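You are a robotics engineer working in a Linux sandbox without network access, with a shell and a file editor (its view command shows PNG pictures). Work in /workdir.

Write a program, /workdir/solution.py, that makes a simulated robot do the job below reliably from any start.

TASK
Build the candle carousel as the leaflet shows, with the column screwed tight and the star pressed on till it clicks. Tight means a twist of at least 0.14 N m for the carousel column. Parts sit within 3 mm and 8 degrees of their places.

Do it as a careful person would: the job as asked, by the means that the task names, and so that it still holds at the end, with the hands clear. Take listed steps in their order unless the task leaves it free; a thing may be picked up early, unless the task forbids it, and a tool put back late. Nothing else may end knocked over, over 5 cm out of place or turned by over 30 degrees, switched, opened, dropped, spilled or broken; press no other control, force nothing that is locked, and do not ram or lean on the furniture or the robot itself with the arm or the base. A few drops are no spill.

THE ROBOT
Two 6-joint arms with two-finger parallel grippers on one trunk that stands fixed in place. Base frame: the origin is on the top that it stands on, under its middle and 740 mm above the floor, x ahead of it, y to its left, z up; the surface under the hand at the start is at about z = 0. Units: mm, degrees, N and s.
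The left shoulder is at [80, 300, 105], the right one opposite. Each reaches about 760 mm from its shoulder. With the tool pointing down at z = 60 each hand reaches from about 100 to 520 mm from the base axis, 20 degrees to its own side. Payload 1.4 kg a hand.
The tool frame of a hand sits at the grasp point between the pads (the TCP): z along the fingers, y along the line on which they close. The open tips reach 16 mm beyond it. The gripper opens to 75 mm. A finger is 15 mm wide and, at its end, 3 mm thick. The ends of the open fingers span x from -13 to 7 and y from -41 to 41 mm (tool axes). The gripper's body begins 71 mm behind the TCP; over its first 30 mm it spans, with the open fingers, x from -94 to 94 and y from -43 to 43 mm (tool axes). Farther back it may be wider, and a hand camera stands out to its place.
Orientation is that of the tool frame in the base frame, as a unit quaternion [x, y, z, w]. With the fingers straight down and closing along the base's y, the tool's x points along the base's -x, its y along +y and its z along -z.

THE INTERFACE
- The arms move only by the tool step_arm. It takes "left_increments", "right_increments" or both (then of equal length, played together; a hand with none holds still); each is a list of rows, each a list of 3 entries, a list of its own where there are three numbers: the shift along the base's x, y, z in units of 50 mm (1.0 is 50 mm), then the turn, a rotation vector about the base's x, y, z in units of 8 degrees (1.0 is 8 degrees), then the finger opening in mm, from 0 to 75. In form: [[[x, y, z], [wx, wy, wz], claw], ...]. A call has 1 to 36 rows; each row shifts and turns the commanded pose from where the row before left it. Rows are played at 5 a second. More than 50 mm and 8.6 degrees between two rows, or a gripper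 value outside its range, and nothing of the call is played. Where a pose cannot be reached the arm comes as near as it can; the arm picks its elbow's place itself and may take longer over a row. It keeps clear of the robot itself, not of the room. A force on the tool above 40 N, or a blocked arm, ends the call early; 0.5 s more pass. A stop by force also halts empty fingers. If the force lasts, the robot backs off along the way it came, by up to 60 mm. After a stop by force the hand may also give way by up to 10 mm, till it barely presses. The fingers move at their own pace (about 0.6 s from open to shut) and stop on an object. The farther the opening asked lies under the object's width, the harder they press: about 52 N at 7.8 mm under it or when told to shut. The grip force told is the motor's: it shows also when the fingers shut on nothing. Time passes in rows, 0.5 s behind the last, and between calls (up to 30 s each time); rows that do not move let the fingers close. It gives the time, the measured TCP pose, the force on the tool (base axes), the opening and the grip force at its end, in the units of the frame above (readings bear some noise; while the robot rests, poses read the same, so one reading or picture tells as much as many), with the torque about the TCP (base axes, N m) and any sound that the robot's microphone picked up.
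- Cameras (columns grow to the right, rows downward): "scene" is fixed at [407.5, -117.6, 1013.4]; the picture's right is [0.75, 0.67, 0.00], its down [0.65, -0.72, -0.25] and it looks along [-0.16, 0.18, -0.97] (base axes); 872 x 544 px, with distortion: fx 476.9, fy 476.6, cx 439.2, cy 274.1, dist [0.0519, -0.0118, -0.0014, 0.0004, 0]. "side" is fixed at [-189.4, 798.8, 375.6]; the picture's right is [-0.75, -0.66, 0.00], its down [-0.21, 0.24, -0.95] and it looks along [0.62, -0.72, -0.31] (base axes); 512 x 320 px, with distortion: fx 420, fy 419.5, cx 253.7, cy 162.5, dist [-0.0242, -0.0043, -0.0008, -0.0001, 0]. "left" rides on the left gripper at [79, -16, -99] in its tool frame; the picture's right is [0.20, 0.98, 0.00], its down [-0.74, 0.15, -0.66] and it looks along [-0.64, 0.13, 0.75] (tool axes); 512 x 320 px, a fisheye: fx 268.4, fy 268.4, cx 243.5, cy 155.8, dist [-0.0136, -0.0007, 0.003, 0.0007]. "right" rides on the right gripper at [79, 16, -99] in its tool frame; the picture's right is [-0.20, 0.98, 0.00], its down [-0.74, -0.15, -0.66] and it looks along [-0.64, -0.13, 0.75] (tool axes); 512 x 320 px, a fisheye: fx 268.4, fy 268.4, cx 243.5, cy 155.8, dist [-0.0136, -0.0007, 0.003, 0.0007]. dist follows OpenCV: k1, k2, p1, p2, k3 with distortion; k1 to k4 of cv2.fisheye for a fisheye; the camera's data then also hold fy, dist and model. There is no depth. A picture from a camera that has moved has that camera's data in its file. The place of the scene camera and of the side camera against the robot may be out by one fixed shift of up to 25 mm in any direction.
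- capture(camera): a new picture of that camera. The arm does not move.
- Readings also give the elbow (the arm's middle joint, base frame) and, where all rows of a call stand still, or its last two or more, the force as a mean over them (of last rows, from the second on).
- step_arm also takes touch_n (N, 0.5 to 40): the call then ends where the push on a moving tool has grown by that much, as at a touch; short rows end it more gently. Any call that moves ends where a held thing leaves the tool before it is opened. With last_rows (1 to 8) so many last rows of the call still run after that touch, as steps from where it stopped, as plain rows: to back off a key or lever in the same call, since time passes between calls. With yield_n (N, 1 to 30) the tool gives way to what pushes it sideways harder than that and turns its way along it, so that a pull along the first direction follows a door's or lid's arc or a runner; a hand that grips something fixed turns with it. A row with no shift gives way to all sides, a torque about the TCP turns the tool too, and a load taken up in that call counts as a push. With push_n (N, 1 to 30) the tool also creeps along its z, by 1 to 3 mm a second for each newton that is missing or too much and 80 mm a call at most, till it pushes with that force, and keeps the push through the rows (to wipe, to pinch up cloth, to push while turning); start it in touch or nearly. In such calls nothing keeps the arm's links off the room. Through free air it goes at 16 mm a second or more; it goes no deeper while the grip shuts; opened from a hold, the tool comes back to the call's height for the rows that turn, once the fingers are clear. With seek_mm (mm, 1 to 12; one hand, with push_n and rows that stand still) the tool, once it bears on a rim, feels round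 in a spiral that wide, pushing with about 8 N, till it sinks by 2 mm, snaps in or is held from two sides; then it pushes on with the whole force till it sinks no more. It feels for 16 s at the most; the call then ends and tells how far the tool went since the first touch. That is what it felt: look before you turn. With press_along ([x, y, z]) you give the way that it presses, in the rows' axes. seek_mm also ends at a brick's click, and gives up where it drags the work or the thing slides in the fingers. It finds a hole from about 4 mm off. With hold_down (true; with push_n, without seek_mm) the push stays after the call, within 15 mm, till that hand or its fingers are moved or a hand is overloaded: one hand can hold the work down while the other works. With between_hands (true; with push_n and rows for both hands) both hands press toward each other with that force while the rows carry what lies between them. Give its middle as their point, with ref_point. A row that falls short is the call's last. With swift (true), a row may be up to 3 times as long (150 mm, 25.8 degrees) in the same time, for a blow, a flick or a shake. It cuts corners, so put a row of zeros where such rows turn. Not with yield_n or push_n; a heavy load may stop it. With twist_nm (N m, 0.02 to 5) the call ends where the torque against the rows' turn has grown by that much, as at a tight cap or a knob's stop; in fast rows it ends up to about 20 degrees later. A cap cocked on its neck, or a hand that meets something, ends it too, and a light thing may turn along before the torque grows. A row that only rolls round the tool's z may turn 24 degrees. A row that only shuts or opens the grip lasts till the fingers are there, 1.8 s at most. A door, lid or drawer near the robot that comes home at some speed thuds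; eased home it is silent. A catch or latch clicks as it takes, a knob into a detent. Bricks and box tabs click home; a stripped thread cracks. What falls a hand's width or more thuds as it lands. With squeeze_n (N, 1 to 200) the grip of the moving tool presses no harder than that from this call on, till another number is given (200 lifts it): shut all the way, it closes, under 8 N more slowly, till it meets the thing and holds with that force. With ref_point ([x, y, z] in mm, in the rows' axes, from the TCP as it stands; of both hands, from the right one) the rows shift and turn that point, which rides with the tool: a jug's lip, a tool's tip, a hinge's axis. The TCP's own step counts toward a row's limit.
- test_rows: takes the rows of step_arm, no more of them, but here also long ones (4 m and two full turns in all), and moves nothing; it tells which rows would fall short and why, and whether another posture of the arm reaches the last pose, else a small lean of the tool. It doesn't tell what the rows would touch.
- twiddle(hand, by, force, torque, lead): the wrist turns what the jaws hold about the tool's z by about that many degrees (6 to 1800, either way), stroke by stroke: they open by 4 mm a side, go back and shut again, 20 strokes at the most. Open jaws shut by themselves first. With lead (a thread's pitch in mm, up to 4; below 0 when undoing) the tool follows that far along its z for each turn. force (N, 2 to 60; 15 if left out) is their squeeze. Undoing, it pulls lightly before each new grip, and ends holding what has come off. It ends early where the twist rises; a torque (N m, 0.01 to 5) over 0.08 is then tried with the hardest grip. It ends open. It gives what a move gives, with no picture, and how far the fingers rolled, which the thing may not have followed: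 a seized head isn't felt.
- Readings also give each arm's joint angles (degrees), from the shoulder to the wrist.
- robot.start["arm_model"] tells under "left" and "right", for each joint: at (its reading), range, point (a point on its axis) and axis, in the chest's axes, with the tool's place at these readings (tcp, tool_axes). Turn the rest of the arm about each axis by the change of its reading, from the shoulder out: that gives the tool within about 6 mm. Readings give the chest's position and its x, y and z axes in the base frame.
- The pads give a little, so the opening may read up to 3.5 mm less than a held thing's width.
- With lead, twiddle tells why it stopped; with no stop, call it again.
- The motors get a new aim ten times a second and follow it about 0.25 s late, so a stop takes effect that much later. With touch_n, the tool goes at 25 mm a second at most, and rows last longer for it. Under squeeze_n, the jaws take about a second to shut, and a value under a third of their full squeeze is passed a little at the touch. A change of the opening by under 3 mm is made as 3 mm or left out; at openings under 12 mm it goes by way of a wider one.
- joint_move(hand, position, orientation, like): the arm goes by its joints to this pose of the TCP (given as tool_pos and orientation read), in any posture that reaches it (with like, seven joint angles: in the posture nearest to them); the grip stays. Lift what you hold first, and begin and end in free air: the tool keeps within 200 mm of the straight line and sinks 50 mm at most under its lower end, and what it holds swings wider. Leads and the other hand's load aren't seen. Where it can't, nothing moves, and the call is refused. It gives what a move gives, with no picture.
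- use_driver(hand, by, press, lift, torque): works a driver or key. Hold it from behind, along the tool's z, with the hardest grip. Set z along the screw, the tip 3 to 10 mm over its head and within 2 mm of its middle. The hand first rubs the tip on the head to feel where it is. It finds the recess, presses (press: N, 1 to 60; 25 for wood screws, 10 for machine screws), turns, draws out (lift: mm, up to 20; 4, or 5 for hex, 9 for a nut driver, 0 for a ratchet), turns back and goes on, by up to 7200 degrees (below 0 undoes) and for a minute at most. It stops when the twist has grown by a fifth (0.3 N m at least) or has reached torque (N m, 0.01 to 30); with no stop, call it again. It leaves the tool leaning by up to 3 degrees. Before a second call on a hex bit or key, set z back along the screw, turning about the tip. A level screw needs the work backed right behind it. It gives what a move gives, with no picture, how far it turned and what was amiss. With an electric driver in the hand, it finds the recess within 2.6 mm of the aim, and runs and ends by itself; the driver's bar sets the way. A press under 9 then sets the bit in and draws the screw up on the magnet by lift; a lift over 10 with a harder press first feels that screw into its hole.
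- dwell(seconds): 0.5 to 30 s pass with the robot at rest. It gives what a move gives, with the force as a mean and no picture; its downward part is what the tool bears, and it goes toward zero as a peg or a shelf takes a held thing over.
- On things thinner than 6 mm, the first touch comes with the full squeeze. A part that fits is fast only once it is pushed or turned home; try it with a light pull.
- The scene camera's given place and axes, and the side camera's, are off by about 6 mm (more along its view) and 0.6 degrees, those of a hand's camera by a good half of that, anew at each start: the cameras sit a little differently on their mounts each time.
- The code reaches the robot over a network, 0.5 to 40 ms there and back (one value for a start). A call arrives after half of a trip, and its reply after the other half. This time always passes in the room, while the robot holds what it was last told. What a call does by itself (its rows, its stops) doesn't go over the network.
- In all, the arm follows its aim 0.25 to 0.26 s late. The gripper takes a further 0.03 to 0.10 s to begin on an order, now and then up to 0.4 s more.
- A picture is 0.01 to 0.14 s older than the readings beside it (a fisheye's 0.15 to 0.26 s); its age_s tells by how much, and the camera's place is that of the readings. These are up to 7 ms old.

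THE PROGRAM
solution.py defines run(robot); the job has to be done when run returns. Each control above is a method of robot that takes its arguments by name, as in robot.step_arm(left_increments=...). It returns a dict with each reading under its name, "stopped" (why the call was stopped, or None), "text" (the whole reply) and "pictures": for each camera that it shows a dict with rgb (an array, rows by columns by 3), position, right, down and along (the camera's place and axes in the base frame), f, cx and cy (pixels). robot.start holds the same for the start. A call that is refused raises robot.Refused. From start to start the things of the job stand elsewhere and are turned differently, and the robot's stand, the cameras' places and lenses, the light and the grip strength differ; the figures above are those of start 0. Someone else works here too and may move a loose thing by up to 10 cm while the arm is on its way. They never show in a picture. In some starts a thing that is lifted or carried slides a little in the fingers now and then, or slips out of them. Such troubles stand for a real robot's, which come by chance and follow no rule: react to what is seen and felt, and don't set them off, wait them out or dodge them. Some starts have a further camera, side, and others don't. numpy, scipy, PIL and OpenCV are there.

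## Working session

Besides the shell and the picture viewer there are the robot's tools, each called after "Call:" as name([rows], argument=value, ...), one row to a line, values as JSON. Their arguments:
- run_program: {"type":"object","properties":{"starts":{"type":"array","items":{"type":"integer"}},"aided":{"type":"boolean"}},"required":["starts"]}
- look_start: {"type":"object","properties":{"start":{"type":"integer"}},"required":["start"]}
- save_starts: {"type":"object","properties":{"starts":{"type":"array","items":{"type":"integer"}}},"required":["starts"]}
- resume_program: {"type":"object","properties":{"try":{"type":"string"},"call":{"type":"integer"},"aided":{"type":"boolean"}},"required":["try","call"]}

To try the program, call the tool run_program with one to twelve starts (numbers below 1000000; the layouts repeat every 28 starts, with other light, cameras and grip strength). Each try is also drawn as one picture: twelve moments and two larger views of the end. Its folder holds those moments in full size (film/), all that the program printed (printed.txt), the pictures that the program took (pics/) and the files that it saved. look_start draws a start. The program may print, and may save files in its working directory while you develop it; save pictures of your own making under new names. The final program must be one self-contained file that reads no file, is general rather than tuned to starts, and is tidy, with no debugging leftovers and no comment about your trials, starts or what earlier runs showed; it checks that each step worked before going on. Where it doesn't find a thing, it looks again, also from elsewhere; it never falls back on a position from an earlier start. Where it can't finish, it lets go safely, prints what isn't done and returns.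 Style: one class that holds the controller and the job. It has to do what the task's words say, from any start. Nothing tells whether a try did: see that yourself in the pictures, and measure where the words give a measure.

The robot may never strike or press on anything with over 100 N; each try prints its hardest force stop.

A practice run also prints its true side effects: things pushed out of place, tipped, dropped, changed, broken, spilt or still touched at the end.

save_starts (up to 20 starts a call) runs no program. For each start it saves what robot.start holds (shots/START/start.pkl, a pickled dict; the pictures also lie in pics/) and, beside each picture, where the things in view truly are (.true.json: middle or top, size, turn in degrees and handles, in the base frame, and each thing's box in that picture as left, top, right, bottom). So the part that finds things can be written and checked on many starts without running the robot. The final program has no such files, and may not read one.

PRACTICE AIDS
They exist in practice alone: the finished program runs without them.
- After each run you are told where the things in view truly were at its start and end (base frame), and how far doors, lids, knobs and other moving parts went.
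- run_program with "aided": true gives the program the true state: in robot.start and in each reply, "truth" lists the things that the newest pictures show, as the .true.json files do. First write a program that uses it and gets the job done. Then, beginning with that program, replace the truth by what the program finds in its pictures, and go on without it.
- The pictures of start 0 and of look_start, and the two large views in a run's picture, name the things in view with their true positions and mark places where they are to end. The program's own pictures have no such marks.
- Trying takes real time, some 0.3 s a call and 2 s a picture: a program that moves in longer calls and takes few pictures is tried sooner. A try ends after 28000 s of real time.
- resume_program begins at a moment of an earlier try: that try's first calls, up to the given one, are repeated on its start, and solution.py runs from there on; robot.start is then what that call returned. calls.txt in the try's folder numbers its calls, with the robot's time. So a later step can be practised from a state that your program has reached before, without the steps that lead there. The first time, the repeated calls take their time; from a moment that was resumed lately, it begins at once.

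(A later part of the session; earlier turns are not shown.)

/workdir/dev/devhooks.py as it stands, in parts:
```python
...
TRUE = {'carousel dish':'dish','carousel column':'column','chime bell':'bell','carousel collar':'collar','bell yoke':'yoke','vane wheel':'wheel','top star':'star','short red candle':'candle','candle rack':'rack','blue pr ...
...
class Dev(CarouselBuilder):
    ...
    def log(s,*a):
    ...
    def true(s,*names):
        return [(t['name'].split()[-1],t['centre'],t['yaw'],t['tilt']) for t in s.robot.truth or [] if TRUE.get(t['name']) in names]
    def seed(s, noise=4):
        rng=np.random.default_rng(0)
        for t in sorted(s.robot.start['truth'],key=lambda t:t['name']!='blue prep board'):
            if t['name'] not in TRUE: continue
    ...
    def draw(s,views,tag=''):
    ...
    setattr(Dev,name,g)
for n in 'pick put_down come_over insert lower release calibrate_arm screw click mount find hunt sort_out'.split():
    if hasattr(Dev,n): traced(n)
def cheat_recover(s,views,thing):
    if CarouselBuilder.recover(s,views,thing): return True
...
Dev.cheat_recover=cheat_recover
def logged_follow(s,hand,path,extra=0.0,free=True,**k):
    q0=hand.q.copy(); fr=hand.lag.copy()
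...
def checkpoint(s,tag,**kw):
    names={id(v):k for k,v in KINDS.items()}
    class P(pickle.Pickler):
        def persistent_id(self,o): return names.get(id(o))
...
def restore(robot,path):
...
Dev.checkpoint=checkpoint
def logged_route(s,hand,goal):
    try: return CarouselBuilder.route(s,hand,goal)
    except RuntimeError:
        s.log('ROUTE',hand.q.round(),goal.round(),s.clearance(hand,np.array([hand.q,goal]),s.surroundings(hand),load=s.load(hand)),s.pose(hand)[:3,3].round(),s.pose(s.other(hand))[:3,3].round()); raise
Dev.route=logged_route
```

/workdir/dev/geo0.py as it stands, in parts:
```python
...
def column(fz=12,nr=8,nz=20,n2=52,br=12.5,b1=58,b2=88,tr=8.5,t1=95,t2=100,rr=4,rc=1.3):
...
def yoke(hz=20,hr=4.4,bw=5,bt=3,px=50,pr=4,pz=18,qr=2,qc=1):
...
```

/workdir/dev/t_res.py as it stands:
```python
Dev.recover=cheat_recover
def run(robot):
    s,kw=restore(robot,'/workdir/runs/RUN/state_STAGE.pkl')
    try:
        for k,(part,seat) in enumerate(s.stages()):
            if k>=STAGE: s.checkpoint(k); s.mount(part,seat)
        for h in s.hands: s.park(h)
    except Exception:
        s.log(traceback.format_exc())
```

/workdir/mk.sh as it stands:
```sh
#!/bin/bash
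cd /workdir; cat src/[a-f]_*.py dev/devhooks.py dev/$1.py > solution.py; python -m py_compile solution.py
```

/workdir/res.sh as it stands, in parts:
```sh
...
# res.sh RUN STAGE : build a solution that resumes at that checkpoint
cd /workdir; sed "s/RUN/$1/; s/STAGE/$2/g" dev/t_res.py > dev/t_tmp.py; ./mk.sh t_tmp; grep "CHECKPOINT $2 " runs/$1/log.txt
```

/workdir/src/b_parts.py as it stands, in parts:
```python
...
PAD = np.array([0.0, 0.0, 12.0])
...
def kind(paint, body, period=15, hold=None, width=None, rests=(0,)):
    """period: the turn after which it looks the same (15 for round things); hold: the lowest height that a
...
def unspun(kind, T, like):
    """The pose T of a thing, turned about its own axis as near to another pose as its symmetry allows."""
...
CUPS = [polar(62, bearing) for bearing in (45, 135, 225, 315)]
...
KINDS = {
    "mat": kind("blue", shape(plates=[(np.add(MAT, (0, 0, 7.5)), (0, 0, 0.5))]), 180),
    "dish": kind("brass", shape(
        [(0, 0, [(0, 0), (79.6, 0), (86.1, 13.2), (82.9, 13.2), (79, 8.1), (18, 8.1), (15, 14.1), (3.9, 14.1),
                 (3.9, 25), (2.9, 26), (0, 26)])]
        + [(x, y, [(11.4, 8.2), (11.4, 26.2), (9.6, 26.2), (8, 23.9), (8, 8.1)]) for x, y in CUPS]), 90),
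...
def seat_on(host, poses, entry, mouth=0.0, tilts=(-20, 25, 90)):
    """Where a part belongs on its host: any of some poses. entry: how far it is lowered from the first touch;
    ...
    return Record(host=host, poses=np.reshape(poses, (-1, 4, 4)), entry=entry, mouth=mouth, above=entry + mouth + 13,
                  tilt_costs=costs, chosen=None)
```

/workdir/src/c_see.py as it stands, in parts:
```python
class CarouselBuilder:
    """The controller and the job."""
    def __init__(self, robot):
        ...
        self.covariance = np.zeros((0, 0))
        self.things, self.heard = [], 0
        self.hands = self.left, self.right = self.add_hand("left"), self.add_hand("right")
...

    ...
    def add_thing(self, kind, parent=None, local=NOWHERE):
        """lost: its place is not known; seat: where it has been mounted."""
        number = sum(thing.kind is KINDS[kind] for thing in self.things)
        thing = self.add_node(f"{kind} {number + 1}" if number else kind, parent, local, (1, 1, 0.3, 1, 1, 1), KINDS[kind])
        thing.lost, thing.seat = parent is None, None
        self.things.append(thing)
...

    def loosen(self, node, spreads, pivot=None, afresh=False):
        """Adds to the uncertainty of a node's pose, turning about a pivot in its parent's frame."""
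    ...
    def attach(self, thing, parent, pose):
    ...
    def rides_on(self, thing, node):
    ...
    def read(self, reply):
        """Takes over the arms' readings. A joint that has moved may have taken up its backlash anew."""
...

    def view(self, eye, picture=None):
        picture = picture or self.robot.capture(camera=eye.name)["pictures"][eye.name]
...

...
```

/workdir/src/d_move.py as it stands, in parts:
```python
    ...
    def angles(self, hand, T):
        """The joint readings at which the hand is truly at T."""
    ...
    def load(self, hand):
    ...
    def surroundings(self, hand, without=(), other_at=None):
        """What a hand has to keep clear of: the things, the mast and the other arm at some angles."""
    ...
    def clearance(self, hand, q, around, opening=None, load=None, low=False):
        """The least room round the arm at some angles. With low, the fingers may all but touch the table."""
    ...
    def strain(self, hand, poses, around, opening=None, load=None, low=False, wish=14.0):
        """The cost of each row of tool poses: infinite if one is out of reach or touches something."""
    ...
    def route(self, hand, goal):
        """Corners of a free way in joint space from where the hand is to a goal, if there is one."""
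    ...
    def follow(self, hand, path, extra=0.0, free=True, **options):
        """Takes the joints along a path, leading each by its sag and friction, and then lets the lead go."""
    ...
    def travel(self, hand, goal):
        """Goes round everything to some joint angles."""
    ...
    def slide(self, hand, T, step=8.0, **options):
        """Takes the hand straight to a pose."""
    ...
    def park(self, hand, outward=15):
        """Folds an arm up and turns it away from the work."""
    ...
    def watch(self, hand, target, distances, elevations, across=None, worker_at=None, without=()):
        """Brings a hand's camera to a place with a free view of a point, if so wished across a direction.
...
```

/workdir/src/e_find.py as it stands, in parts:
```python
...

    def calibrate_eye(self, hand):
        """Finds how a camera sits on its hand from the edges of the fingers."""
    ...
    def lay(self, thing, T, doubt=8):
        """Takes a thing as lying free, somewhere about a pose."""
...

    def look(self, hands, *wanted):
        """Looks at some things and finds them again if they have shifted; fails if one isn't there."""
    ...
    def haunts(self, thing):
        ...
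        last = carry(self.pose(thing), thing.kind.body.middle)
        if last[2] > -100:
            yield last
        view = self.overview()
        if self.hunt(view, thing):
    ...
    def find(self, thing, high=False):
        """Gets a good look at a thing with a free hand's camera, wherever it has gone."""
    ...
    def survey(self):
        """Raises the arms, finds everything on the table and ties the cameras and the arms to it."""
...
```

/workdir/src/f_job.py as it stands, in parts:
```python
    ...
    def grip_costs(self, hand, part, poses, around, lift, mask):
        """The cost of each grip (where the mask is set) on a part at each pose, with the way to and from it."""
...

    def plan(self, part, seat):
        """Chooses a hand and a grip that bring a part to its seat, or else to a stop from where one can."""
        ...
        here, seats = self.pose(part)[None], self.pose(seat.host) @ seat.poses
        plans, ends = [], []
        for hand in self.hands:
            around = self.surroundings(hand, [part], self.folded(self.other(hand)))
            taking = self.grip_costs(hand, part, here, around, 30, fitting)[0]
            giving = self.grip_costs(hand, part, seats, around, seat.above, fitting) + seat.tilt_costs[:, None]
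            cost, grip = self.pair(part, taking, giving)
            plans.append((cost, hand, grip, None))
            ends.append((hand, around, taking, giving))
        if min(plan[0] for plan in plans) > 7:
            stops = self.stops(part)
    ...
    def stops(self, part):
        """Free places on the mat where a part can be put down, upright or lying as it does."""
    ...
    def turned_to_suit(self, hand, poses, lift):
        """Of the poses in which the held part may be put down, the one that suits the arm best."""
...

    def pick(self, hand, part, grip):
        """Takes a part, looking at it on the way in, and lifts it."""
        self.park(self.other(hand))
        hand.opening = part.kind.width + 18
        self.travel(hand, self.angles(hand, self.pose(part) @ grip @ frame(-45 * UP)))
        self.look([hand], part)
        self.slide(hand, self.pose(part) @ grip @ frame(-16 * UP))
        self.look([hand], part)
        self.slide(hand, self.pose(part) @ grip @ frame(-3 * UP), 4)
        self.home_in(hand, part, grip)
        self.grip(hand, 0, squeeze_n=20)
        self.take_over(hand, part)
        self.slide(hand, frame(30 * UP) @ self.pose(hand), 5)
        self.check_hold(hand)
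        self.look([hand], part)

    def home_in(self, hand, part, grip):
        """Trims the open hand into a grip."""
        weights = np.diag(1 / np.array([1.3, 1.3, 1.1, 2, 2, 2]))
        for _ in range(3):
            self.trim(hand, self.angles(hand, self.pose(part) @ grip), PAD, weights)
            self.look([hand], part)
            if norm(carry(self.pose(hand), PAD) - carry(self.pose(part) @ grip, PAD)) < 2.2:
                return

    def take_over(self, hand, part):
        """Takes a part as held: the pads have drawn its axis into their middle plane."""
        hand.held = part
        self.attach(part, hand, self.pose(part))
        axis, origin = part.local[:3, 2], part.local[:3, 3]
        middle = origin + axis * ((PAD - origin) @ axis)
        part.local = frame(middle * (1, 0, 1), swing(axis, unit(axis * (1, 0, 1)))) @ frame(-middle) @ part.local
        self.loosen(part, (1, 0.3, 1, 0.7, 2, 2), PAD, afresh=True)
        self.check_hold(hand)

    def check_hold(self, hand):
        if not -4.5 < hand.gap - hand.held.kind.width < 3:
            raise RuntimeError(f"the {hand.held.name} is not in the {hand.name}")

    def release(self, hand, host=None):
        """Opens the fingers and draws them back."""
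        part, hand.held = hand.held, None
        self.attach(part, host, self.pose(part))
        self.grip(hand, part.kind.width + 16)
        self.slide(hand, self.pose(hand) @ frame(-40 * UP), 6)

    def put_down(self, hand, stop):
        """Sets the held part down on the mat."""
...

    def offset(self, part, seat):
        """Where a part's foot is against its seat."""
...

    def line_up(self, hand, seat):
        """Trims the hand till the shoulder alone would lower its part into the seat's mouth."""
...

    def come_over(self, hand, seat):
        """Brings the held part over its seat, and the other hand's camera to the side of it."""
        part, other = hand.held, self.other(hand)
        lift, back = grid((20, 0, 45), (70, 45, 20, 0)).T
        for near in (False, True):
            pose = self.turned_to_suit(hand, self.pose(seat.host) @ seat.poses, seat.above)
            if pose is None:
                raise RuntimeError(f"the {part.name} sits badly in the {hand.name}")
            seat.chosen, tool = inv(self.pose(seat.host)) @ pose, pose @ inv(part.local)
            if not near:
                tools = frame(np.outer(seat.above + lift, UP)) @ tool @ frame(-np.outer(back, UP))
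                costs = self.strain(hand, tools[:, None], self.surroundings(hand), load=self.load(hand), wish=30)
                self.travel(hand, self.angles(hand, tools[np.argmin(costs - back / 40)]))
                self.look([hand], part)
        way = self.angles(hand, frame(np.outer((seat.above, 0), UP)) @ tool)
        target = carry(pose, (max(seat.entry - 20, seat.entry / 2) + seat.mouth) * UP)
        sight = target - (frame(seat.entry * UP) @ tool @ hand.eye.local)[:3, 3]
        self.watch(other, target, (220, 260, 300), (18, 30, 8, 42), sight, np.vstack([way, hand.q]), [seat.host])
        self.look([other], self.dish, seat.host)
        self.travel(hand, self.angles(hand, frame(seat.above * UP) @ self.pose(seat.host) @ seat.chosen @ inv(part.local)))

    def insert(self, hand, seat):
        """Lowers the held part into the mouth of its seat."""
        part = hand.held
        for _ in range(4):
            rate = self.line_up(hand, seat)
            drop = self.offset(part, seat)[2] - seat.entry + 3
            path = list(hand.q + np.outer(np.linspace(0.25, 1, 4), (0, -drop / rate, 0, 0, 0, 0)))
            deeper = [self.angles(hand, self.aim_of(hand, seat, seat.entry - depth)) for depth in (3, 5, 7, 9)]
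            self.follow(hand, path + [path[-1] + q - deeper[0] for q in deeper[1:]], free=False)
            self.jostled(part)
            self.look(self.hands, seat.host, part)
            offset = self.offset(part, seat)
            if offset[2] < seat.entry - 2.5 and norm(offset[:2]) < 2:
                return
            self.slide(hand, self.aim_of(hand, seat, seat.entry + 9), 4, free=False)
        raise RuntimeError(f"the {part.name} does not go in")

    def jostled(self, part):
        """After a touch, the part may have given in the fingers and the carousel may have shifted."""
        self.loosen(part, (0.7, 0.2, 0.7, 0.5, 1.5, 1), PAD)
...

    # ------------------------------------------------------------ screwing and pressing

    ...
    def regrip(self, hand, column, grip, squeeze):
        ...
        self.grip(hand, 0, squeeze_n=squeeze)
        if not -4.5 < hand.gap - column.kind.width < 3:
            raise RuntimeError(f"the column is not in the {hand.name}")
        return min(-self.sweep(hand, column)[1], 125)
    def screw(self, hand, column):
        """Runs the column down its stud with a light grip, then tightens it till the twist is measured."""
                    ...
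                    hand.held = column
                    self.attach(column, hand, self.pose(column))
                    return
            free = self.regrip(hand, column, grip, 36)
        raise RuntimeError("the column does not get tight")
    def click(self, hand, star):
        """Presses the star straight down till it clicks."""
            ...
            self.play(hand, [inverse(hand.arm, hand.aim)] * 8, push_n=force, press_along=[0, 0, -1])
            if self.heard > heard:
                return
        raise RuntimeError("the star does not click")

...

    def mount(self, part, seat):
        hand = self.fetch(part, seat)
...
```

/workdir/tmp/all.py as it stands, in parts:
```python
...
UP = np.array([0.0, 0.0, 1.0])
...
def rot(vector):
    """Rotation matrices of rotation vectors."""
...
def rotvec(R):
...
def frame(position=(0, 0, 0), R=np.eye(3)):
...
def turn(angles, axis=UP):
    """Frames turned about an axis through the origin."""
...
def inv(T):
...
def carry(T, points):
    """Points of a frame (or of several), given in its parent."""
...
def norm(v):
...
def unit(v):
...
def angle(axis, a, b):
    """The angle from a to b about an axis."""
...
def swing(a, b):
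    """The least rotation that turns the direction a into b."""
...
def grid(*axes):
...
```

```bash
cd /workdir; python - <<'E'
f='src/f_job.py'
s=open(f).read()
def sub(a,b):
    global s
    assert s.count(a)==1,(a,s.count(a)); s=s.replace(a,b)
def between(a,b,new):
    global s
    i=s.index(a); j=s.index(b) if b else len(s); s=s[:i]+new+s[j:]
sub('''        plans, ends = [], []
''','''        plans, ends, loose = [], [], not self.entered(part, seat)
''')
sub('''            taking = self.grip_costs(hand, part, here, around, 30, fitting)[0]
            giving = self.grip_costs(hand, part, seats, around, seat.above, fitting) + seat.tilt_costs[:, None]
''','''            taking = self.grip_costs(hand, part, here, around, 30 * loose, fitting)[0]
            giving = self.grip_costs(hand, part, seats, around, seat.above * loose, fitting) + seat.tilt_costs[:, None]
''')
sub("        if min(plan[0] for plan in plans) > 7:","        if loose and min(plan[0] for plan in plans) > 7:")
between("    def pick(","    def home_in(",'''    def pick(self, hand, part, grip):
        """Takes a part, looking at it on the way in."""
        self.park(self.other(hand))
        hand.opening = part.kind.width + 18
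        self.travel(hand, self.angles(hand, self.pose(part) @ grip @ frame(-45 * UP)))
        views = [self.view(hand.eye)]
        self.recover(views, part, 4)
        if self.observe(views, part) and not self.recover(views, part):
            part.lost = True
            raise RuntimeError(f"the {part.name} is not where it was")
        tools = self.pose(part) @ grip @ frame(-np.outer((4, 25), UP))
        if np.isinf(self.strain(hand, tools[None], self.surroundings(hand, [part]), hand.opening, low=True)[0]):
            raise RuntimeError(f"the {part.name} needs another grip")
        self.slide(hand, self.pose(part) @ grip @ frame(-16 * UP))
        self.look([hand], part)
        self.slide(hand, self.pose(part) @ grip @ frame(-3 * UP), 4)
        self.home_in(hand, part, grip)
        self.grip(hand, 0, squeeze_n=20)
        self.take_over(hand, part)

    def lift(self, hand):
        self.slide(hand, frame(30 * UP) @ self.pose(hand), 5)
        self.check_hold(hand)
        self.look([hand], hand.held)

''')
between("    def take_over(","    def release(",'''    def take_over(self, hand, part):
        """Takes a part as held: the pads have drawn its axis into their middle plane."""
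        if not self.between_pads(hand, part):
            raise RuntimeError(f"the {hand.name} has missed the {part.name}")
        hand.held = part
        self.attach(part, hand, self.pose(part))
        axis, origin = part.local[:3, 2], part.local[:3, 3]
        middle = origin + axis * ((PAD - origin) @ axis)
        part.local = frame(middle * (1, 0, 1), swing(axis, unit(axis * (1, 0, 1)))) @ frame(-middle) @ part.local
        self.loosen(part, (1, 0.3, 1, 0.7, 2, 2), PAD, afresh=True)

    @staticmethod
    def between_pads(hand, part):
        return -4.5 < hand.gap - part.kind.width < 3

    def check_hold(self, hand):
        if not self.between_pads(hand, hand.held):
            raise RuntimeError(f"the {hand.held.name} has slipped from the {hand.name}")

''')
between("    def put_down(","    def line_up(",'''    def put_down(self, hand, stops):
        """Sets the held part down on the mat, at the best of some places."""
        part, stop = hand.held, self.turned_to_suit(hand, stops, 30)
        if stop is None:
            raise RuntimeError(f"no place to put the {part.name} down")
        self.travel(hand, self.angles(hand, frame(30 * UP) @ stop @ inv(part.local)))
        self.look([hand], part)
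        self.check_hold(hand)
        self.slide(hand, frame(7 * UP) @ stop @ inv(part.local))
        self.slide(hand, frame(-3 * UP) @ stop @ inv(part.local), 2.5, free=False)
        self.release(hand)
        self.lay(part, self.pose(part))
        self.look([hand], part)

    def place_of(self, part, seat):
        """The pose on a seat that is nearest to a part's."""
        T = self.pose(part)
        places = [unspun(part.kind, place, T) for place in self.pose(seat.host) @ seat.poses]
        return min(places, key=lambda place: norm(place[:3, 3] - T[:3, 3]) - 30 * place[:3, 0] @ T[:3, 0])

    def aim_of(self, hand, seat, height):
        """The hand's pose that has its part so high over the seat."""
        return self.place_of(hand.held, seat) @ frame(height * UP) @ inv(hand.held.local)

    def offset(self, part, seat):
        """Where a part's foot is against its seat."""
        return (inv(self.place_of(part, seat)) @ self.pose(part))[:3, 3]

    def entered(self, part, seat):
        offset = self.offset(part, seat)
        return offset[2] < seat.entry - 2.5 and norm(offset[:2]) < 2.5

''')
between("    def come_over(","    # ------------------------------------------------------------ screwing",'''    def come_over(self, hand, seat):
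        """Brings the held part over its seat, and the other hand's camera to the side of it."""
        part = hand.held
        lift, back = grid((20, 0, 45), (70, 45, 20, 0)).T
        for near in (False, True):
            pose = self.turned_to_suit(hand, self.pose(seat.host) @ seat.poses, seat.above)
            if pose is None:
                raise RuntimeError(f"the {part.name} sits badly in the {hand.name}")
            chosen, tool = inv(self.pose(seat.host)) @ pose, pose @ inv(part.local)
            if not near:
                tools = frame(np.outer(seat.above + lift, UP)) @ tool @ frame(-np.outer(back, UP))
                costs = self.strain(hand, tools[:, None], self.surroundings(hand), load=self.load(hand), wish=30)
                self.travel(hand, self.angles(hand, tools[np.argmin(costs - back / 40)]))
                self.check_hold(hand)
                self.look([hand], part)
        self.stand_by(hand, seat, pose)
        self.travel(hand, self.angles(hand, frame(seat.above * UP) @ self.pose(seat.host) @ chosen @ inv(part.local)))

    def stand_by(self, hand, seat, pose):
        """Lets the other hand watch the seat, across the working hand's line of sight."""
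        other, tool = self.other(hand), pose @ inv(hand.held.local)
        way = np.vstack([self.angles(hand, frame(np.outer((seat.above, 0), UP)) @ tool), hand.q])
        target = carry(pose, (max(seat.entry - 20, seat.entry / 2) + seat.mouth) * UP)
        sight = target - (frame(seat.entry * UP) @ tool @ hand.eye.local)[:3, 3]
        other.opening = 75
        self.watch(other, target, (220, 260, 300), (18, 30, 8, 42), sight, way, [seat.host])
        self.jostle()
        self.look(self.hands, self.dish, seat.host)

    def insert(self, hand, seat):
        """Lowers the held part into the mouth of its seat."""
        part = hand.held
        for _ in range(4):
            rate = self.line_up(hand, seat)
            drop = self.offset(part, seat)[2] - seat.entry + 3
            path = list(hand.q + np.outer(np.linspace(0.25, 1, 4), (0, -drop / rate, 0, 0, 0, 0)))
            deeper = [self.angles(hand, self.aim_of(hand, seat, seat.entry - depth)) for depth in (3, 5, 7, 9)]
            self.follow(hand, path + [path[-1] + q - deeper[0] for q in deeper[1:]], free=False)
            self.jostle(part)
            self.look(self.hands, seat.host, part)
            if self.entered(part, seat):
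                return
            self.slide(hand, self.aim_of(hand, seat, seat.entry + 9), 4, free=False)
        raise RuntimeError(f"the {part.name} does not go in")

    def jostle(self, part=None):
        """After a touch, a part may have given in the fingers, and the carousel and its loose parts have shifted."""
        if part:
            self.loosen(part, (0.7, 0.2, 0.7, 0.5, 1.5, 1), PAD)
        self.loosen(self.dish, (0.8, 0.8, 0.05, 0.15, 0.15, 0.7))
        for thing in self.things:
            if self.rides_on(thing.parent, self.column):
                self.loosen(thing, (0.2, 0.2, 0.1, 1, 1, 2))

    def lower(self, hand, seat):
        """Guides a part that has entered down to its seat. A bell takes the yoke round to its proper place."""
        part, before = hand.held, np.inf
        for _ in range(8):
            height = self.offset(part, seat)[2]
            aim = self.aim_of(hand, seat, height - 25 if height > 32 else -3)
            if seat.host is self.yoke:
                T = self.pose(self.yoke)
                aim = T @ turn(angle(T[:3, 2], T[:3, 0], self.place_of(self.yoke, self.yoke.seat)[:3, 0])) @ inv(T) @ aim
            if np.isfinite(before) and (height < 1.5 or before - 0.5 < height < 6):
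                return
            self.slide(hand, aim, 4, free=False)
            self.jostle(part)
            self.look(self.hands, seat.host, part)
            self.check_hold(hand)
            before = height

    def fetch(self, part, seat):
        """Gets a part into a hand that can bring it to its seat."""
        for _ in range(4):
            hand, grip, stop = self.plan(part, seat)
            loose = not self.entered(part, seat)
            self.pick(hand, part, grip)
            if loose:
                self.lift(hand)
            if stop is None:
                return hand
            self.put_down(hand, stop[None])
        raise RuntimeError(f"the {part.name} can't be brought to its place")

''')
sub('''        if not -4.5 < hand.gap - column.kind.width < 3:
''','''        if not self.between_pads(hand, column):
''')
between("    def mount(",None,'''    def vacant(self, part, host, places):
        """The places on a host that no other thing has taken; only the part's own if it is at one."""
        def at(thing, place):
            return norm((inv(self.pose(host) @ place) @ self.pose(thing))[:2, 3]) < 8 and not thing.lost
        others = [thing for thing in self.things if thing.kind is part.kind and thing is not part and thing.parent is host]
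        places = [place for place in places if not any(at(thing, place) for thing in others)]
        return [place for place in places if at(part, place)] or places

    def seat_of(self, part):
        """A part's seat as the leaflet shows it: the yoke between the cups, the vanes and the star in line with it."""
        def distance(host, place):
            return norm((self.pose(host) @ place)[:3, 3] - self.left.arm.points[0])
        if part is self.column:
            return seat_on(self.dish, frame(18 * UP), 8, tilts=(50, 54, 66))
        if part in self.candles:
            cups = self.vacant(part, self.dish, frame([(x, y, 8) for x, y in CUPS]))
            return seat_on(self.dish, max(cups, key=lambda cup: distance(self.dish, cup)), 18)
        if part in self.bells:
            return seat_on(self.yoke, self.vacant(part, self.yoke, frame([(50, 0, 4), (-50, 0, 4)])), 11, 14)
        if part is self.yoke:
            bar = min(turn((0, 90)), key=lambda T: abs(
                distance(self.column, T @ frame((50, 0, 0))) - distance(self.column, T @ frame((-50, 0, 0)))))
            return part.seat if part.parent is self.column else seat_on(self.column, frame(100 * UP) @ bar, 78)
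        if part is self.star:
            return seat_on(self.column, frame(66 * UP) @ self.yoke.seat.poses, 12, tilts=(-20, 60, 90))
        height = 120 if part is self.collar else 142
        return seat_on(self.column, frame(height * UP), 178 - height)

    def mount(self, part):
        """Brings a part from wherever it is onto its seat, fastens it if it has to be, and lets it go."""
        host = self.seat_of(part).host
        for thing in (self.dish, host):
            if thing.lost:
                self.find(thing)
        hand = part.parent if part.parent in self.hands else None
        if not hand:
            self.find(part)
        seat = part.seat = self.seat_of(part)
        if not self.fault(part):
            return
        hand = hand or self.fetch(part, seat)
        if self.entered(part, seat):
            self.stand_by(hand, seat, self.place_of(part, seat))
        else:
            self.come_over(hand, seat)
            self.insert(hand, seat)
        self.lower(hand, seat)
        if part is self.column:
            self.screw(hand, part)
        if part is self.star:
            self.click(hand, part)
        self.release(hand, seat.host)
        if part is self.column:
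            part.local = unspun(part.kind, part.local, np.eye(4))
            seat.poses[0, 2, 3] = part.local[2, 3]
        self.loosen(part, (1, 1, 1.5, 1, 1, 3 * (part.kind.period > 15) + 0.01), afresh=True)
        self.loosen(self.dish, (2, 2, 0.05, 0.1, 0.1, 4))
        self.jostle()
        self.look(self.hands, seat.host, part)

    def fault(self, part):
        """What is wrong with a part, if anything."""
        if part.lost or not part.seat or part.parent is not part.seat.host or not self.entered(part, part.seat):
            return "is not mounted"
        if part in (self.column, self.star) and part not in self.fastened:
            return "is not fast"
        misfit = inv(self.place_of(part, part.seat)) @ self.pose(part)
        if norm(misfit[:3, 3]) > 2.6 or (abs(rotvec(misfit[:3, :3])) > (6, 6, 4.5)).any():
            return "does not sit true"
        return None

    def back_off(self, put_down):
        """Frees the hands after some trouble. A part that has slipped out may be on its seat or on the table."""
        for hand in self.hands:
            part = hand.held
            if part and not self.between_pads(hand, part):
                hand.held, part.lost = None, True
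                if norm(self.offset(part, part.seat)[:2]) < 6:
                    self.attach(part, part.seat.host, self.place_of(part, part.seat))
                else:
                    self.lay(part, frame((*self.pose(part)[:2, 3], 8)))
            if not hand.held and not hand.opening:
                self.grip(hand, min(hand.gap + 16, 75))
            if hand.held and put_down and not self.entered(part, part.seat):
                self.park(self.other(hand))
                self.put_down(hand, self.stops(part))

    def complete(self, part):
        """Works on a part till it sits as it should, or the attempts are used up."""
        troubles = 0
        while self.fault(part) and part.attempts < 7:
            part.attempts += 1
            try:
                if troubles:
                    self.back_off(troubles % 2 == 0)
                self.mount(part)
            except (RuntimeError, self.robot.Refused) as trouble:
                print(f"{part.name}: {trouble}")
                troubles += 1
        if self.fault(part) == "is not mounted" or any(hand.held for hand in self.hands):
            raise RuntimeError(f"the {part.name} can't be mounted")

    def build(self):
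        self.survey()
        self.candles.sort(key=lambda candle: self.pose(candle)[1, 3])
        begun = []
        for step in ([self.column], self.candles, [self.yoke], self.bells, [self.collar], [self.wheel], [self.star]):
            begun += step
            for part in step + begun:
                self.complete(part)
''')
sub('''                    self.attach(column, hand, self.pose(column))
''','''                    self.attach(column, hand, self.pose(column))
                    self.fastened.append(column)
''')
sub('''            if self.heard > heard:
''','''            if self.heard > heard:
                self.fastened.append(star)
''')
open(f,'w').write(s)
f='src/c_see.py'; s=open(f).read()
sub("self.things, self.heard = [], 0","self.things, self.fastened, self.heard = [], [], 0")
sub("thing.lost, thing.seat = parent is None, None","thing.lost, thing.seat, thing.attempts = parent is None, None, 0")
sub("seat: where it has been mounted.","seat: where it is to be mounted.")
open(f,'w').write(s)
f='src/b_parts.py'; s=open(f).read()
sub("tilt_costs=costs, chosen=None)","tilt_costs=costs)")
open(f,'w').write(s)
f='src/e_find.py'; s=open(f).read()
sub('''        if last[2] > -100:
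            yield last
''','''        for _ in range(2 * (last[2] > -100)):
            yield carry(self.pose(thing), thing.kind.body.middle)
''')
open(f,'w').write(s)

f='dev/devhooks.py'; s=open(f).read()
between("    def seed(s","    def view(s",'''    def seed(s, noise=0):
        used=[]
        for t in sorted(s.robot.start['truth'],key=lambda t:t['name']!='blue prep board'):
            if t['name'] not in TRUE or TRUE[t['name']]=='candle': continue
            k=TRUE[t['name']]; R=rot([0,0,t['yaw']])
            if k=='star' or t['tilt']>60: R=R@rot([t['tilt'],0,0])
            T=frame(np.array(t['centre'])-R[:,2]*t['size'][2]/2,R)
            th=[x for x in s.things if x.kind is KINDS[k] and x.lost][0]; th.lost=False; s.lay(th,T)
''')
between("    def offset(s","    def plan(s",'''    def tell(s,part):
        seat=part.seat; M=inv(s.place_of(part,seat))@s.pose(part); s.log('offset',M[:3,3].round(1),'rot',rotvec(M[:3,:3]).round(1),'F',part.parent.force if part.parent in s.hands else '',s.true(part.name.split()[0])[:2] if part.kind is not KINDS['candle'] else '')
    def hunt(s,view,thing):
        s.fits=[]; r=super().hunt(view,thing); s.draw([view])
        s.log('hunt',thing.name,view.eye.name,r,np.array([f.scores[thing.name] for f in s.fits]).reshape(-1,3).max(1),s.where(thing)); return r
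    def where(s,thing):
        T=s.pose(thing); c=carry(T,thing.kind.body.middle); tr=s.true(thing.name.split()[0])
        return f'{c.round()} yaw {np.degrees(np.arctan2(T[1,0],T[0,0])):.0f} tilt {np.degrees(np.arccos(T[2,2])):.0f}'+(f' TRUE {min(tr,key=lambda t:norm(c-t[1]))[1:]}' if tr else '')
    def recover(s,views,thing,doubt=12):
        s.fits=[]; T=s.pose(thing); r=super().recover(views,thing,doubt); s.draw(views); M=inv(T)@s.pose(thing)
        s.log('recover',thing.name,r,np.array([f.scores[thing.name] for f in s.fits]),int(s.fits[0].counts[thing.name]),'moved',M[:3,3].round(1),rotvec(M[:3,:3]).round(1)); return r
    def observe(s,views,*wanted):
        s.fits=[]; r=super().observe(views,*wanted); f=s.fits[0]; s.draw(views)
        s.log('look',' '.join(f"{n}:{f.scores[n]:.2f}/{int(f.counts[n])}" for n in f.scores if f.counts[n] and (n in [w.name for w in wanted] or f.scores[n]<.4)),f'sur {f.surprise:.0f}',*(['AMISS']+[t.name for t in r] if r else []))
        if wanted[-1].seat and s.offset(wanted[-1],wanted[-1].seat)[:2].__abs__().max()<15 and wanted[-1].parent is not None and len(wanted)>1: s.tell(wanted[-1])
        return r
    def complete(s,part):
        if s.fault(part): s.checkpoint(part.name.replace(' ','')+f'_{part.attempts}')
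        return super().complete(part)
''')
between("    def look(s","    def calibrate_eye(s",'')
between("def cheat_recover","def logged_follow",'')
sub("for n in 'pick put_down come_over insert lower release calibrate_arm screw click mount find hunt sort_out'","for n in 'pick put_down come_over insert lower release calibrate_arm screw click mount find overview back_off lift'")
between("def logged_route",None,'''def logged_route(s,hand,goal):
    r=CarouselBuilder.route(s,hand,goal)
    if r is None: s.log('ROUTE',hand.q.round(),goal.round(),s.clearance(hand,np.array([hand.q,goal]),s.surroundings(hand),load=s.load(hand)),s.pose(hand)[:3,3].round(),s.pose(s.other(hand))[:3,3].round())
    return r
Dev.route=logged_route
''')
sub("    names={id(v):k for k,v in KINDS.items()}\n","    if not hasattr(s.robot.r,'capture'): return\n    names={id(v):k for k,v in KINDS.items()}\n")
open(f,'w').write(s)
open('dev/t_all.py','w').write('''def run(robot):
    s=Dev(robot)
    try:
        s.build()
        for h in s.hands: s.park(h)
    except Exception:
        s.log(traceback.format_exc())
''')
open('dev/t_res.py','w').write('''def run(robot):
    s,kw=restore(robot,'/workdir/runs/RUN/state_STAGE.pkl'); s.survey=lambda:None
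    ck=s.checkpoint
    def cp(tag):
        sv=s.__dict__.pop('survey'); s.__dict__.pop('checkpoint'); ck(tag); s.survey=sv; s.checkpoint=cp
    s.checkpoint=cp
    try:
        s.build()
        for h in s.hands: s.park(h)
    except Exception:
        s.log(traceback.format_exc())
''')
open('dev/t_sur.py','w').write('''def run(robot):
    s=Dev(robot)
    try:
        s.survey(); s.checkpoint('survey')
        for t in [s.candles[0],s.yoke,*s.bells,s.collar,s.wheel,s.star]: s.find(t)
    except Exception:
        s.log(traceback.format_exc())
''')
E
./mk.sh t_sur
```

```text
(no output)
```

Call:
run_program(starts=[59,39], aided=true)

```text
start 59: the program ran to its end; ended at 263 s after 84 calls; force stops 0; side effects: none; picture: runs/022_start59/film.png
truly, at the start (base frame, mm): carousel dish middle [282.0, -65.0, 21.0], turned -118.0 degrees; short red candle middle [220.0, 216.0, 51.0], turned -90.0 degrees; short red candle middle [220.0, 172.0, 51.0], turned -90.0 degrees; short red candle middle [220.0, 128.0, 51.0], turned -90.0 degrees; short red candle middle [220.0, 84.0, 51.0], turned -90.0 degrees; bell yoke middle [128.0, -243.0, 18.0], turned 94.0 degrees; chime bell middle [145.0, -479.0, 20.0], turned 69.0 degrees; chime bell middle [180.0, -336.0, 20.0], turned -88.0 degrees; carousel collar middle [406.0, 199.0, 19.0], turned -80.0 degrees; vane wheel middle [398.0, -380.0, 20.0], turned -42.0 degrees; carousel column middle [380.0, -245.0, 97.0], turned -90.0 degrees; top star middle [387.0, 252.0, 15.0], turned -39.0 degrees; carousel leaflet middle [545.0, 117.0, 133.0], turned -90.0 degrees; candle rack middle [220.0, 150.0, 18.0], turned -90.0 degrees; blue prep board middle [290.0, -100.0, 4.0], turned -90.0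 degrees
truly, at the end (base frame, mm): carousel dish middle [282.0, -65.0, 21.0], turned -118.0 degrees; short red candle middle [220.0, 216.0, 51.0], turned -90.0 degrees; short red candle middle [220.0, 172.0, 51.0], turned -90.0 degrees; short red candle middle [220.0, 128.0, 51.0], turned -90.0 degrees; short red candle middle [220.0, 84.0, 51.0], turned -90.0 degrees; bell yoke middle [128.0, -243.0, 18.0], turned 94.0 degrees; chime bell middle [145.0, -479.0, 20.0], turned 69.0 degrees; chime bell middle [180.0, -336.0, 20.0], turned -88.0 degrees; carousel collar middle [406.0, 199.0, 19.0], turned -80.0 degrees; vane wheel middle [398.0, -380.0, 20.0], turned -42.0 degrees; carousel column middle [380.0, -245.0, 97.0], turned -90.0 degrees; top star middle [387.0, 252.0, 15.0], turned -39.0 degrees; candle rack middle [220.0, 150.0, 18.0], turned -90.0 degrees; carousel leaflet middle [545.0, 117.0, 133.0], turned -90.0 degrees; blue prep board middle [290.0, -100.0, 4.0], turned -90.0 degrees

start 39: the program ran to its end; ended at 412 s after 115 calls; force stops 0; side effects: none; picture: runs/022_start39/film.png
truly, at the start (base frame, mm): carousel dish middle [344.0, 90.0, 21.0], turned -22.0 degrees; short red candle middle [252.0, 409.0, 51.0], turned -89.0 degrees; short red candle middle [253.0, 365.0, 51.0], turned -89.0 degrees; short red candle middle [254.0, 321.0, 51.0], turned -89.0 degrees; short red candle middle [255.0, 277.0, 51.0], turned -89.0 degrees; bell yoke middle [254.0, -338.0, 11.0], turned 3.0 degrees; chime bell middle [196.0, -214.0, 20.0], turned 40.0 degrees; chime bell middle [190.0, 17.0, 20.0], turned 98.0 degrees; carousel collar middle [390.0, 271.0, 19.0], turned -116.0 degrees; vane wheel middle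 [442.0, -210.0, 20.0], turned 161.0 degrees; carousel column middle [421.0, -49.0, 97.0], turned -89.0 degrees; top star middle [441.0, 244.0, 15.0], turned 86.0 degrees; candle rack middle [253.0, 343.0, 18.0], turned -89.0 degrees; carousel leaflet middle [600.0, 337.0, 133.0], turned -91.0 degrees; blue prep board middle [328.0, 94.0, 4.0], turned -89.0 degrees
truly, at the end (base frame, mm): carousel dish middle [344.0, 90.0, 21.0], turned -22.0 degrees; short red candle middle [252.0, 409.0, 51.0], turned -89.0 degrees; short red candle middle [253.0, 365.0, 51.0], turned -89.0 degrees; short red candle middle [254.0, 321.0, 51.0], turned -89.0 degrees; short red candle middle [255.0, 277.0, 51.0], turned -89.0 degrees; bell yoke middle [254.0, -338.0, 11.0], turned 3.0 degrees; chime bell middle [196.0, -214.0, 20.0], turned 40.0 degrees; chime bell middle [190.0, 17.0, 20.0], turned 98.0 degrees; carousel collar middle [390.0, 271.0, 19.0], turned -116.0 degrees; vane wheel middle [442.0, -210.0, 20.0], turned 161.0 degrees; carousel column middle [421.0, -49.0, 97.0], turned -89.0 degrees; top star middle [441.0, 244.0, 15.0], turned 86.0 degrees; candle rack middle [253.0, 343.0, 18.0], turned -89.0 degrees; blue prep board middle [328.0, 94.0, 4.0], turned -89.0 degrees; carousel leaflet middle [600.0, 337.0, 133.0], turned -91.0 degrees
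```

```bash
cd /workdir; cut -c1-190 runs/022_start59/log.txt | sed 's/\.0\([] ,]\)/\1/g; s/  */ /g'
```

```text
 6 1 eye left [0.84 0.86] [ 0.02 -0.6 4.25]
 12 1 eye right [0.87 0.91] [ 3.5 1.38 -2.2 ]
 12 1 > overview
 21 4 hunt mat scene True [0.83 0.83 0.56 0.6 0.6 0.83] [ 280. -104. -0.] yaw 90 tilt 0 TRUE ([290, -100, 4], -90, 0)
 21 10 hunt dish scene True [0.58 0.74 0.58 0.58 0.74 0.75] [272. -65. 21.] yaw 62 tilt 0 TRUE ([282, -65, 21], -118, 0)
 21 12 hunt leaflet scene True [0.5 0.5 0.5 0.49 0.49 0.49] [555. 116. 133.] yaw -90 tilt 0
 21 18 hunt rack scene True [0.8 0.55 0.56 0.41] [209. 147. 18.] yaw 90 tilt 0 TRUE ([220, 150, 18], -90, 0)
 21 20 hunt wheel scene True [0.86 0.87 0.86 0.87 0.87 0.87] [ 386. -378. 20.] yaw 4 tilt 0 TRUE ([398, -380, 20], -42, 0)
 21 23 hunt yoke scene True [0.69 0.59 0.42 0.27 0.32 0.27] [ 120. -243. 13.] yaw 94 tilt 25 TRUE ([128, -243, 18], 94, 30)
 21 25 hunt column scene True [0.23 0.63 0.63 0.26 0.28 0.27] [ 369. -243. 97.] yaw -0 tilt 0 TRUE ([380, -245, 97], -90, 0)
 21 27 hunt star scene True [0.73 0.35 0.35 0.39 0.25 0.32] [375. 250. 15.] yaw -43 tilt 100 TRUE ([387, 252, 15], -39, 100)
 21 29 hunt bell scene True [0.8 0.15 0.45 0.38 0.18 0.38] [ 171. -335. 20.] yaw -0 tilt 0 TRUE ([180, -336, 20], -88, 0)
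 21 31 hunt bell 2 scene False [0.16 0.19 0.18 0.25 0.35 0.21] [ 0. 0. -8988.] yaw 0 tilt 0 TRUE ([180, -336, 20], -88, 0)
 21 32 hunt collar scene True [0.85 0.44 0.43 0.4 0.39] [393. 197. 19.] yaw -0 tilt 0 TRUE ([406, 199, 19], -80, 0)
 24 32 recover dish True [0.54 0.54 0.54] 545 moved [ 5.6 -2.7 0. ] [ 0. 0.1 -0.5]
 24 32 look dish:0.54/545 sur 3
 27 33 recover dish True [0.58 0.58 0.58] 654 moved [-2.1 -2.6 0. ] [ 0. -0.1 -1.3]
 27 33 look dish:0.58/652 sur 4
 27 33 > find leaflet
 30 33 look leaflet:0.22/95 candle 4:0.27/12 sur 6 AMISS leaflet
 30 34 recover leaflet True [0.86 0.86 0.86] 104 moved [ 0.5 -20.3 -0. ] [ 0. 0. -0.1]
 30 34 > find column
 33 34 look mat:0.60/231 sur 7
 33 36 hunt column right True [0.63 0.44 0.31 0.63 0.43 0.3 ] [ 374. -245. 97.] yaw 0 tilt 0 TRUE ([380, -245, 97], -90, 0)
 33 36 > calibrate_arm left hand
 36 36 look dish:0.49/789 sur 4
 38 36 look dish:0.46/1021 sur 13
 40 37 look dish:0.56/858 mat:0.32/323 sur 4
 42 37 look dish:0.42/1090 sur 4
 42 37 > calibrate_arm right hand
 45 38 look dish:0.47/815 sur 6
 47 38 look dish:0.55/1004 mat:0.37/169 sur 2
 49 39 look dish:0.49/811 candle 3:0.33/7 yoke:0.26/48 column:0.26/35 sur 8
 51 39 look dish:0.41/1042 sur 7
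 51 39 CHECKPOINT survey call 51
 51 39 > find candle
 54 40 look candle:0.51/67 star:0.39/72 collar:0.33/41 sur 2
 54 40 > find yoke
 57 40 look mat:0.70/264 sur 2
 57 41 hunt yoke right False [0.23 0.24] [ 125. -241. 13.] yaw 93 tilt 25 TRUE ([128, -243, 18], 94, 30)
 60 41 look mat:0.51/313 yoke:0.22/257 column:0.37/212 sur 11
 60 46 hunt yoke left True [0.15 0.57 0.13 0.11 0.15 0.13] [ 124. -248. 15.] yaw 94 tilt 27 TRUE ([128, -243, 18], 94, 30)
 60 46 > find bell
 63 46 look mat:0.45/254 wheel:0.24/98 yoke:0.19/198 bell:0.17/108 sur 5
 63 49 hunt bell right True [0.77 0.35 0.3 0.39 0.76 0.06] [ 179. -334. 20.] yaw 0 tilt 0 TRUE ([180, -336, 20], -88, 0)
 63 49 > find bell 2
 63 49 > overview
 72 51 hunt bell 2 scene True [0.18 0.82 0.26 0.47 0.48 0.12] [ 139. -475. 20.] yaw -0 tilt 1 TRUE ([145, -479, 20], 69, 0)
 75 52 look mat:0.45/86 bell:0.23/80 sur 1
 75 54 hunt bell 2 right True [0.3 0.3 0.75 0.26 0.52 0.29] [ 149. -477. 21.] yaw 0 tilt 3 TRUE ([145, -479, 20], 69, 0)
 75 54 > find collar
 78 54 look mat:0.76/109 sur 7
 78 56 hunt collar left True [0.64 0.35 0.36 0.42 0.3 0.23] [402. 196. 19.] yaw 0 tilt 0 TRUE ([406, 199, 19], -80, 0)
 78 56 > find wheel
 81 56 look mat:0.16/145 column:0.16/230 sur 9 AMISS mat
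 81 58 hunt wheel right True [0.52 0.53 0.24 0.17 0.23 0.17] [ 391. -379. 20.] yaw 3 tilt 0 TRUE ([398, -380, 20], -42, 0)
 81 58 > find star
 84 59 look mat:0.80/87 sur 3
 84 61 hunt star left True [0.63 0.31 0.1 0.07 0.28 0.14] [385. 249. 15.] yaw -41 tilt 99 TRUE ([387, 252, 15], -39, 100)
```

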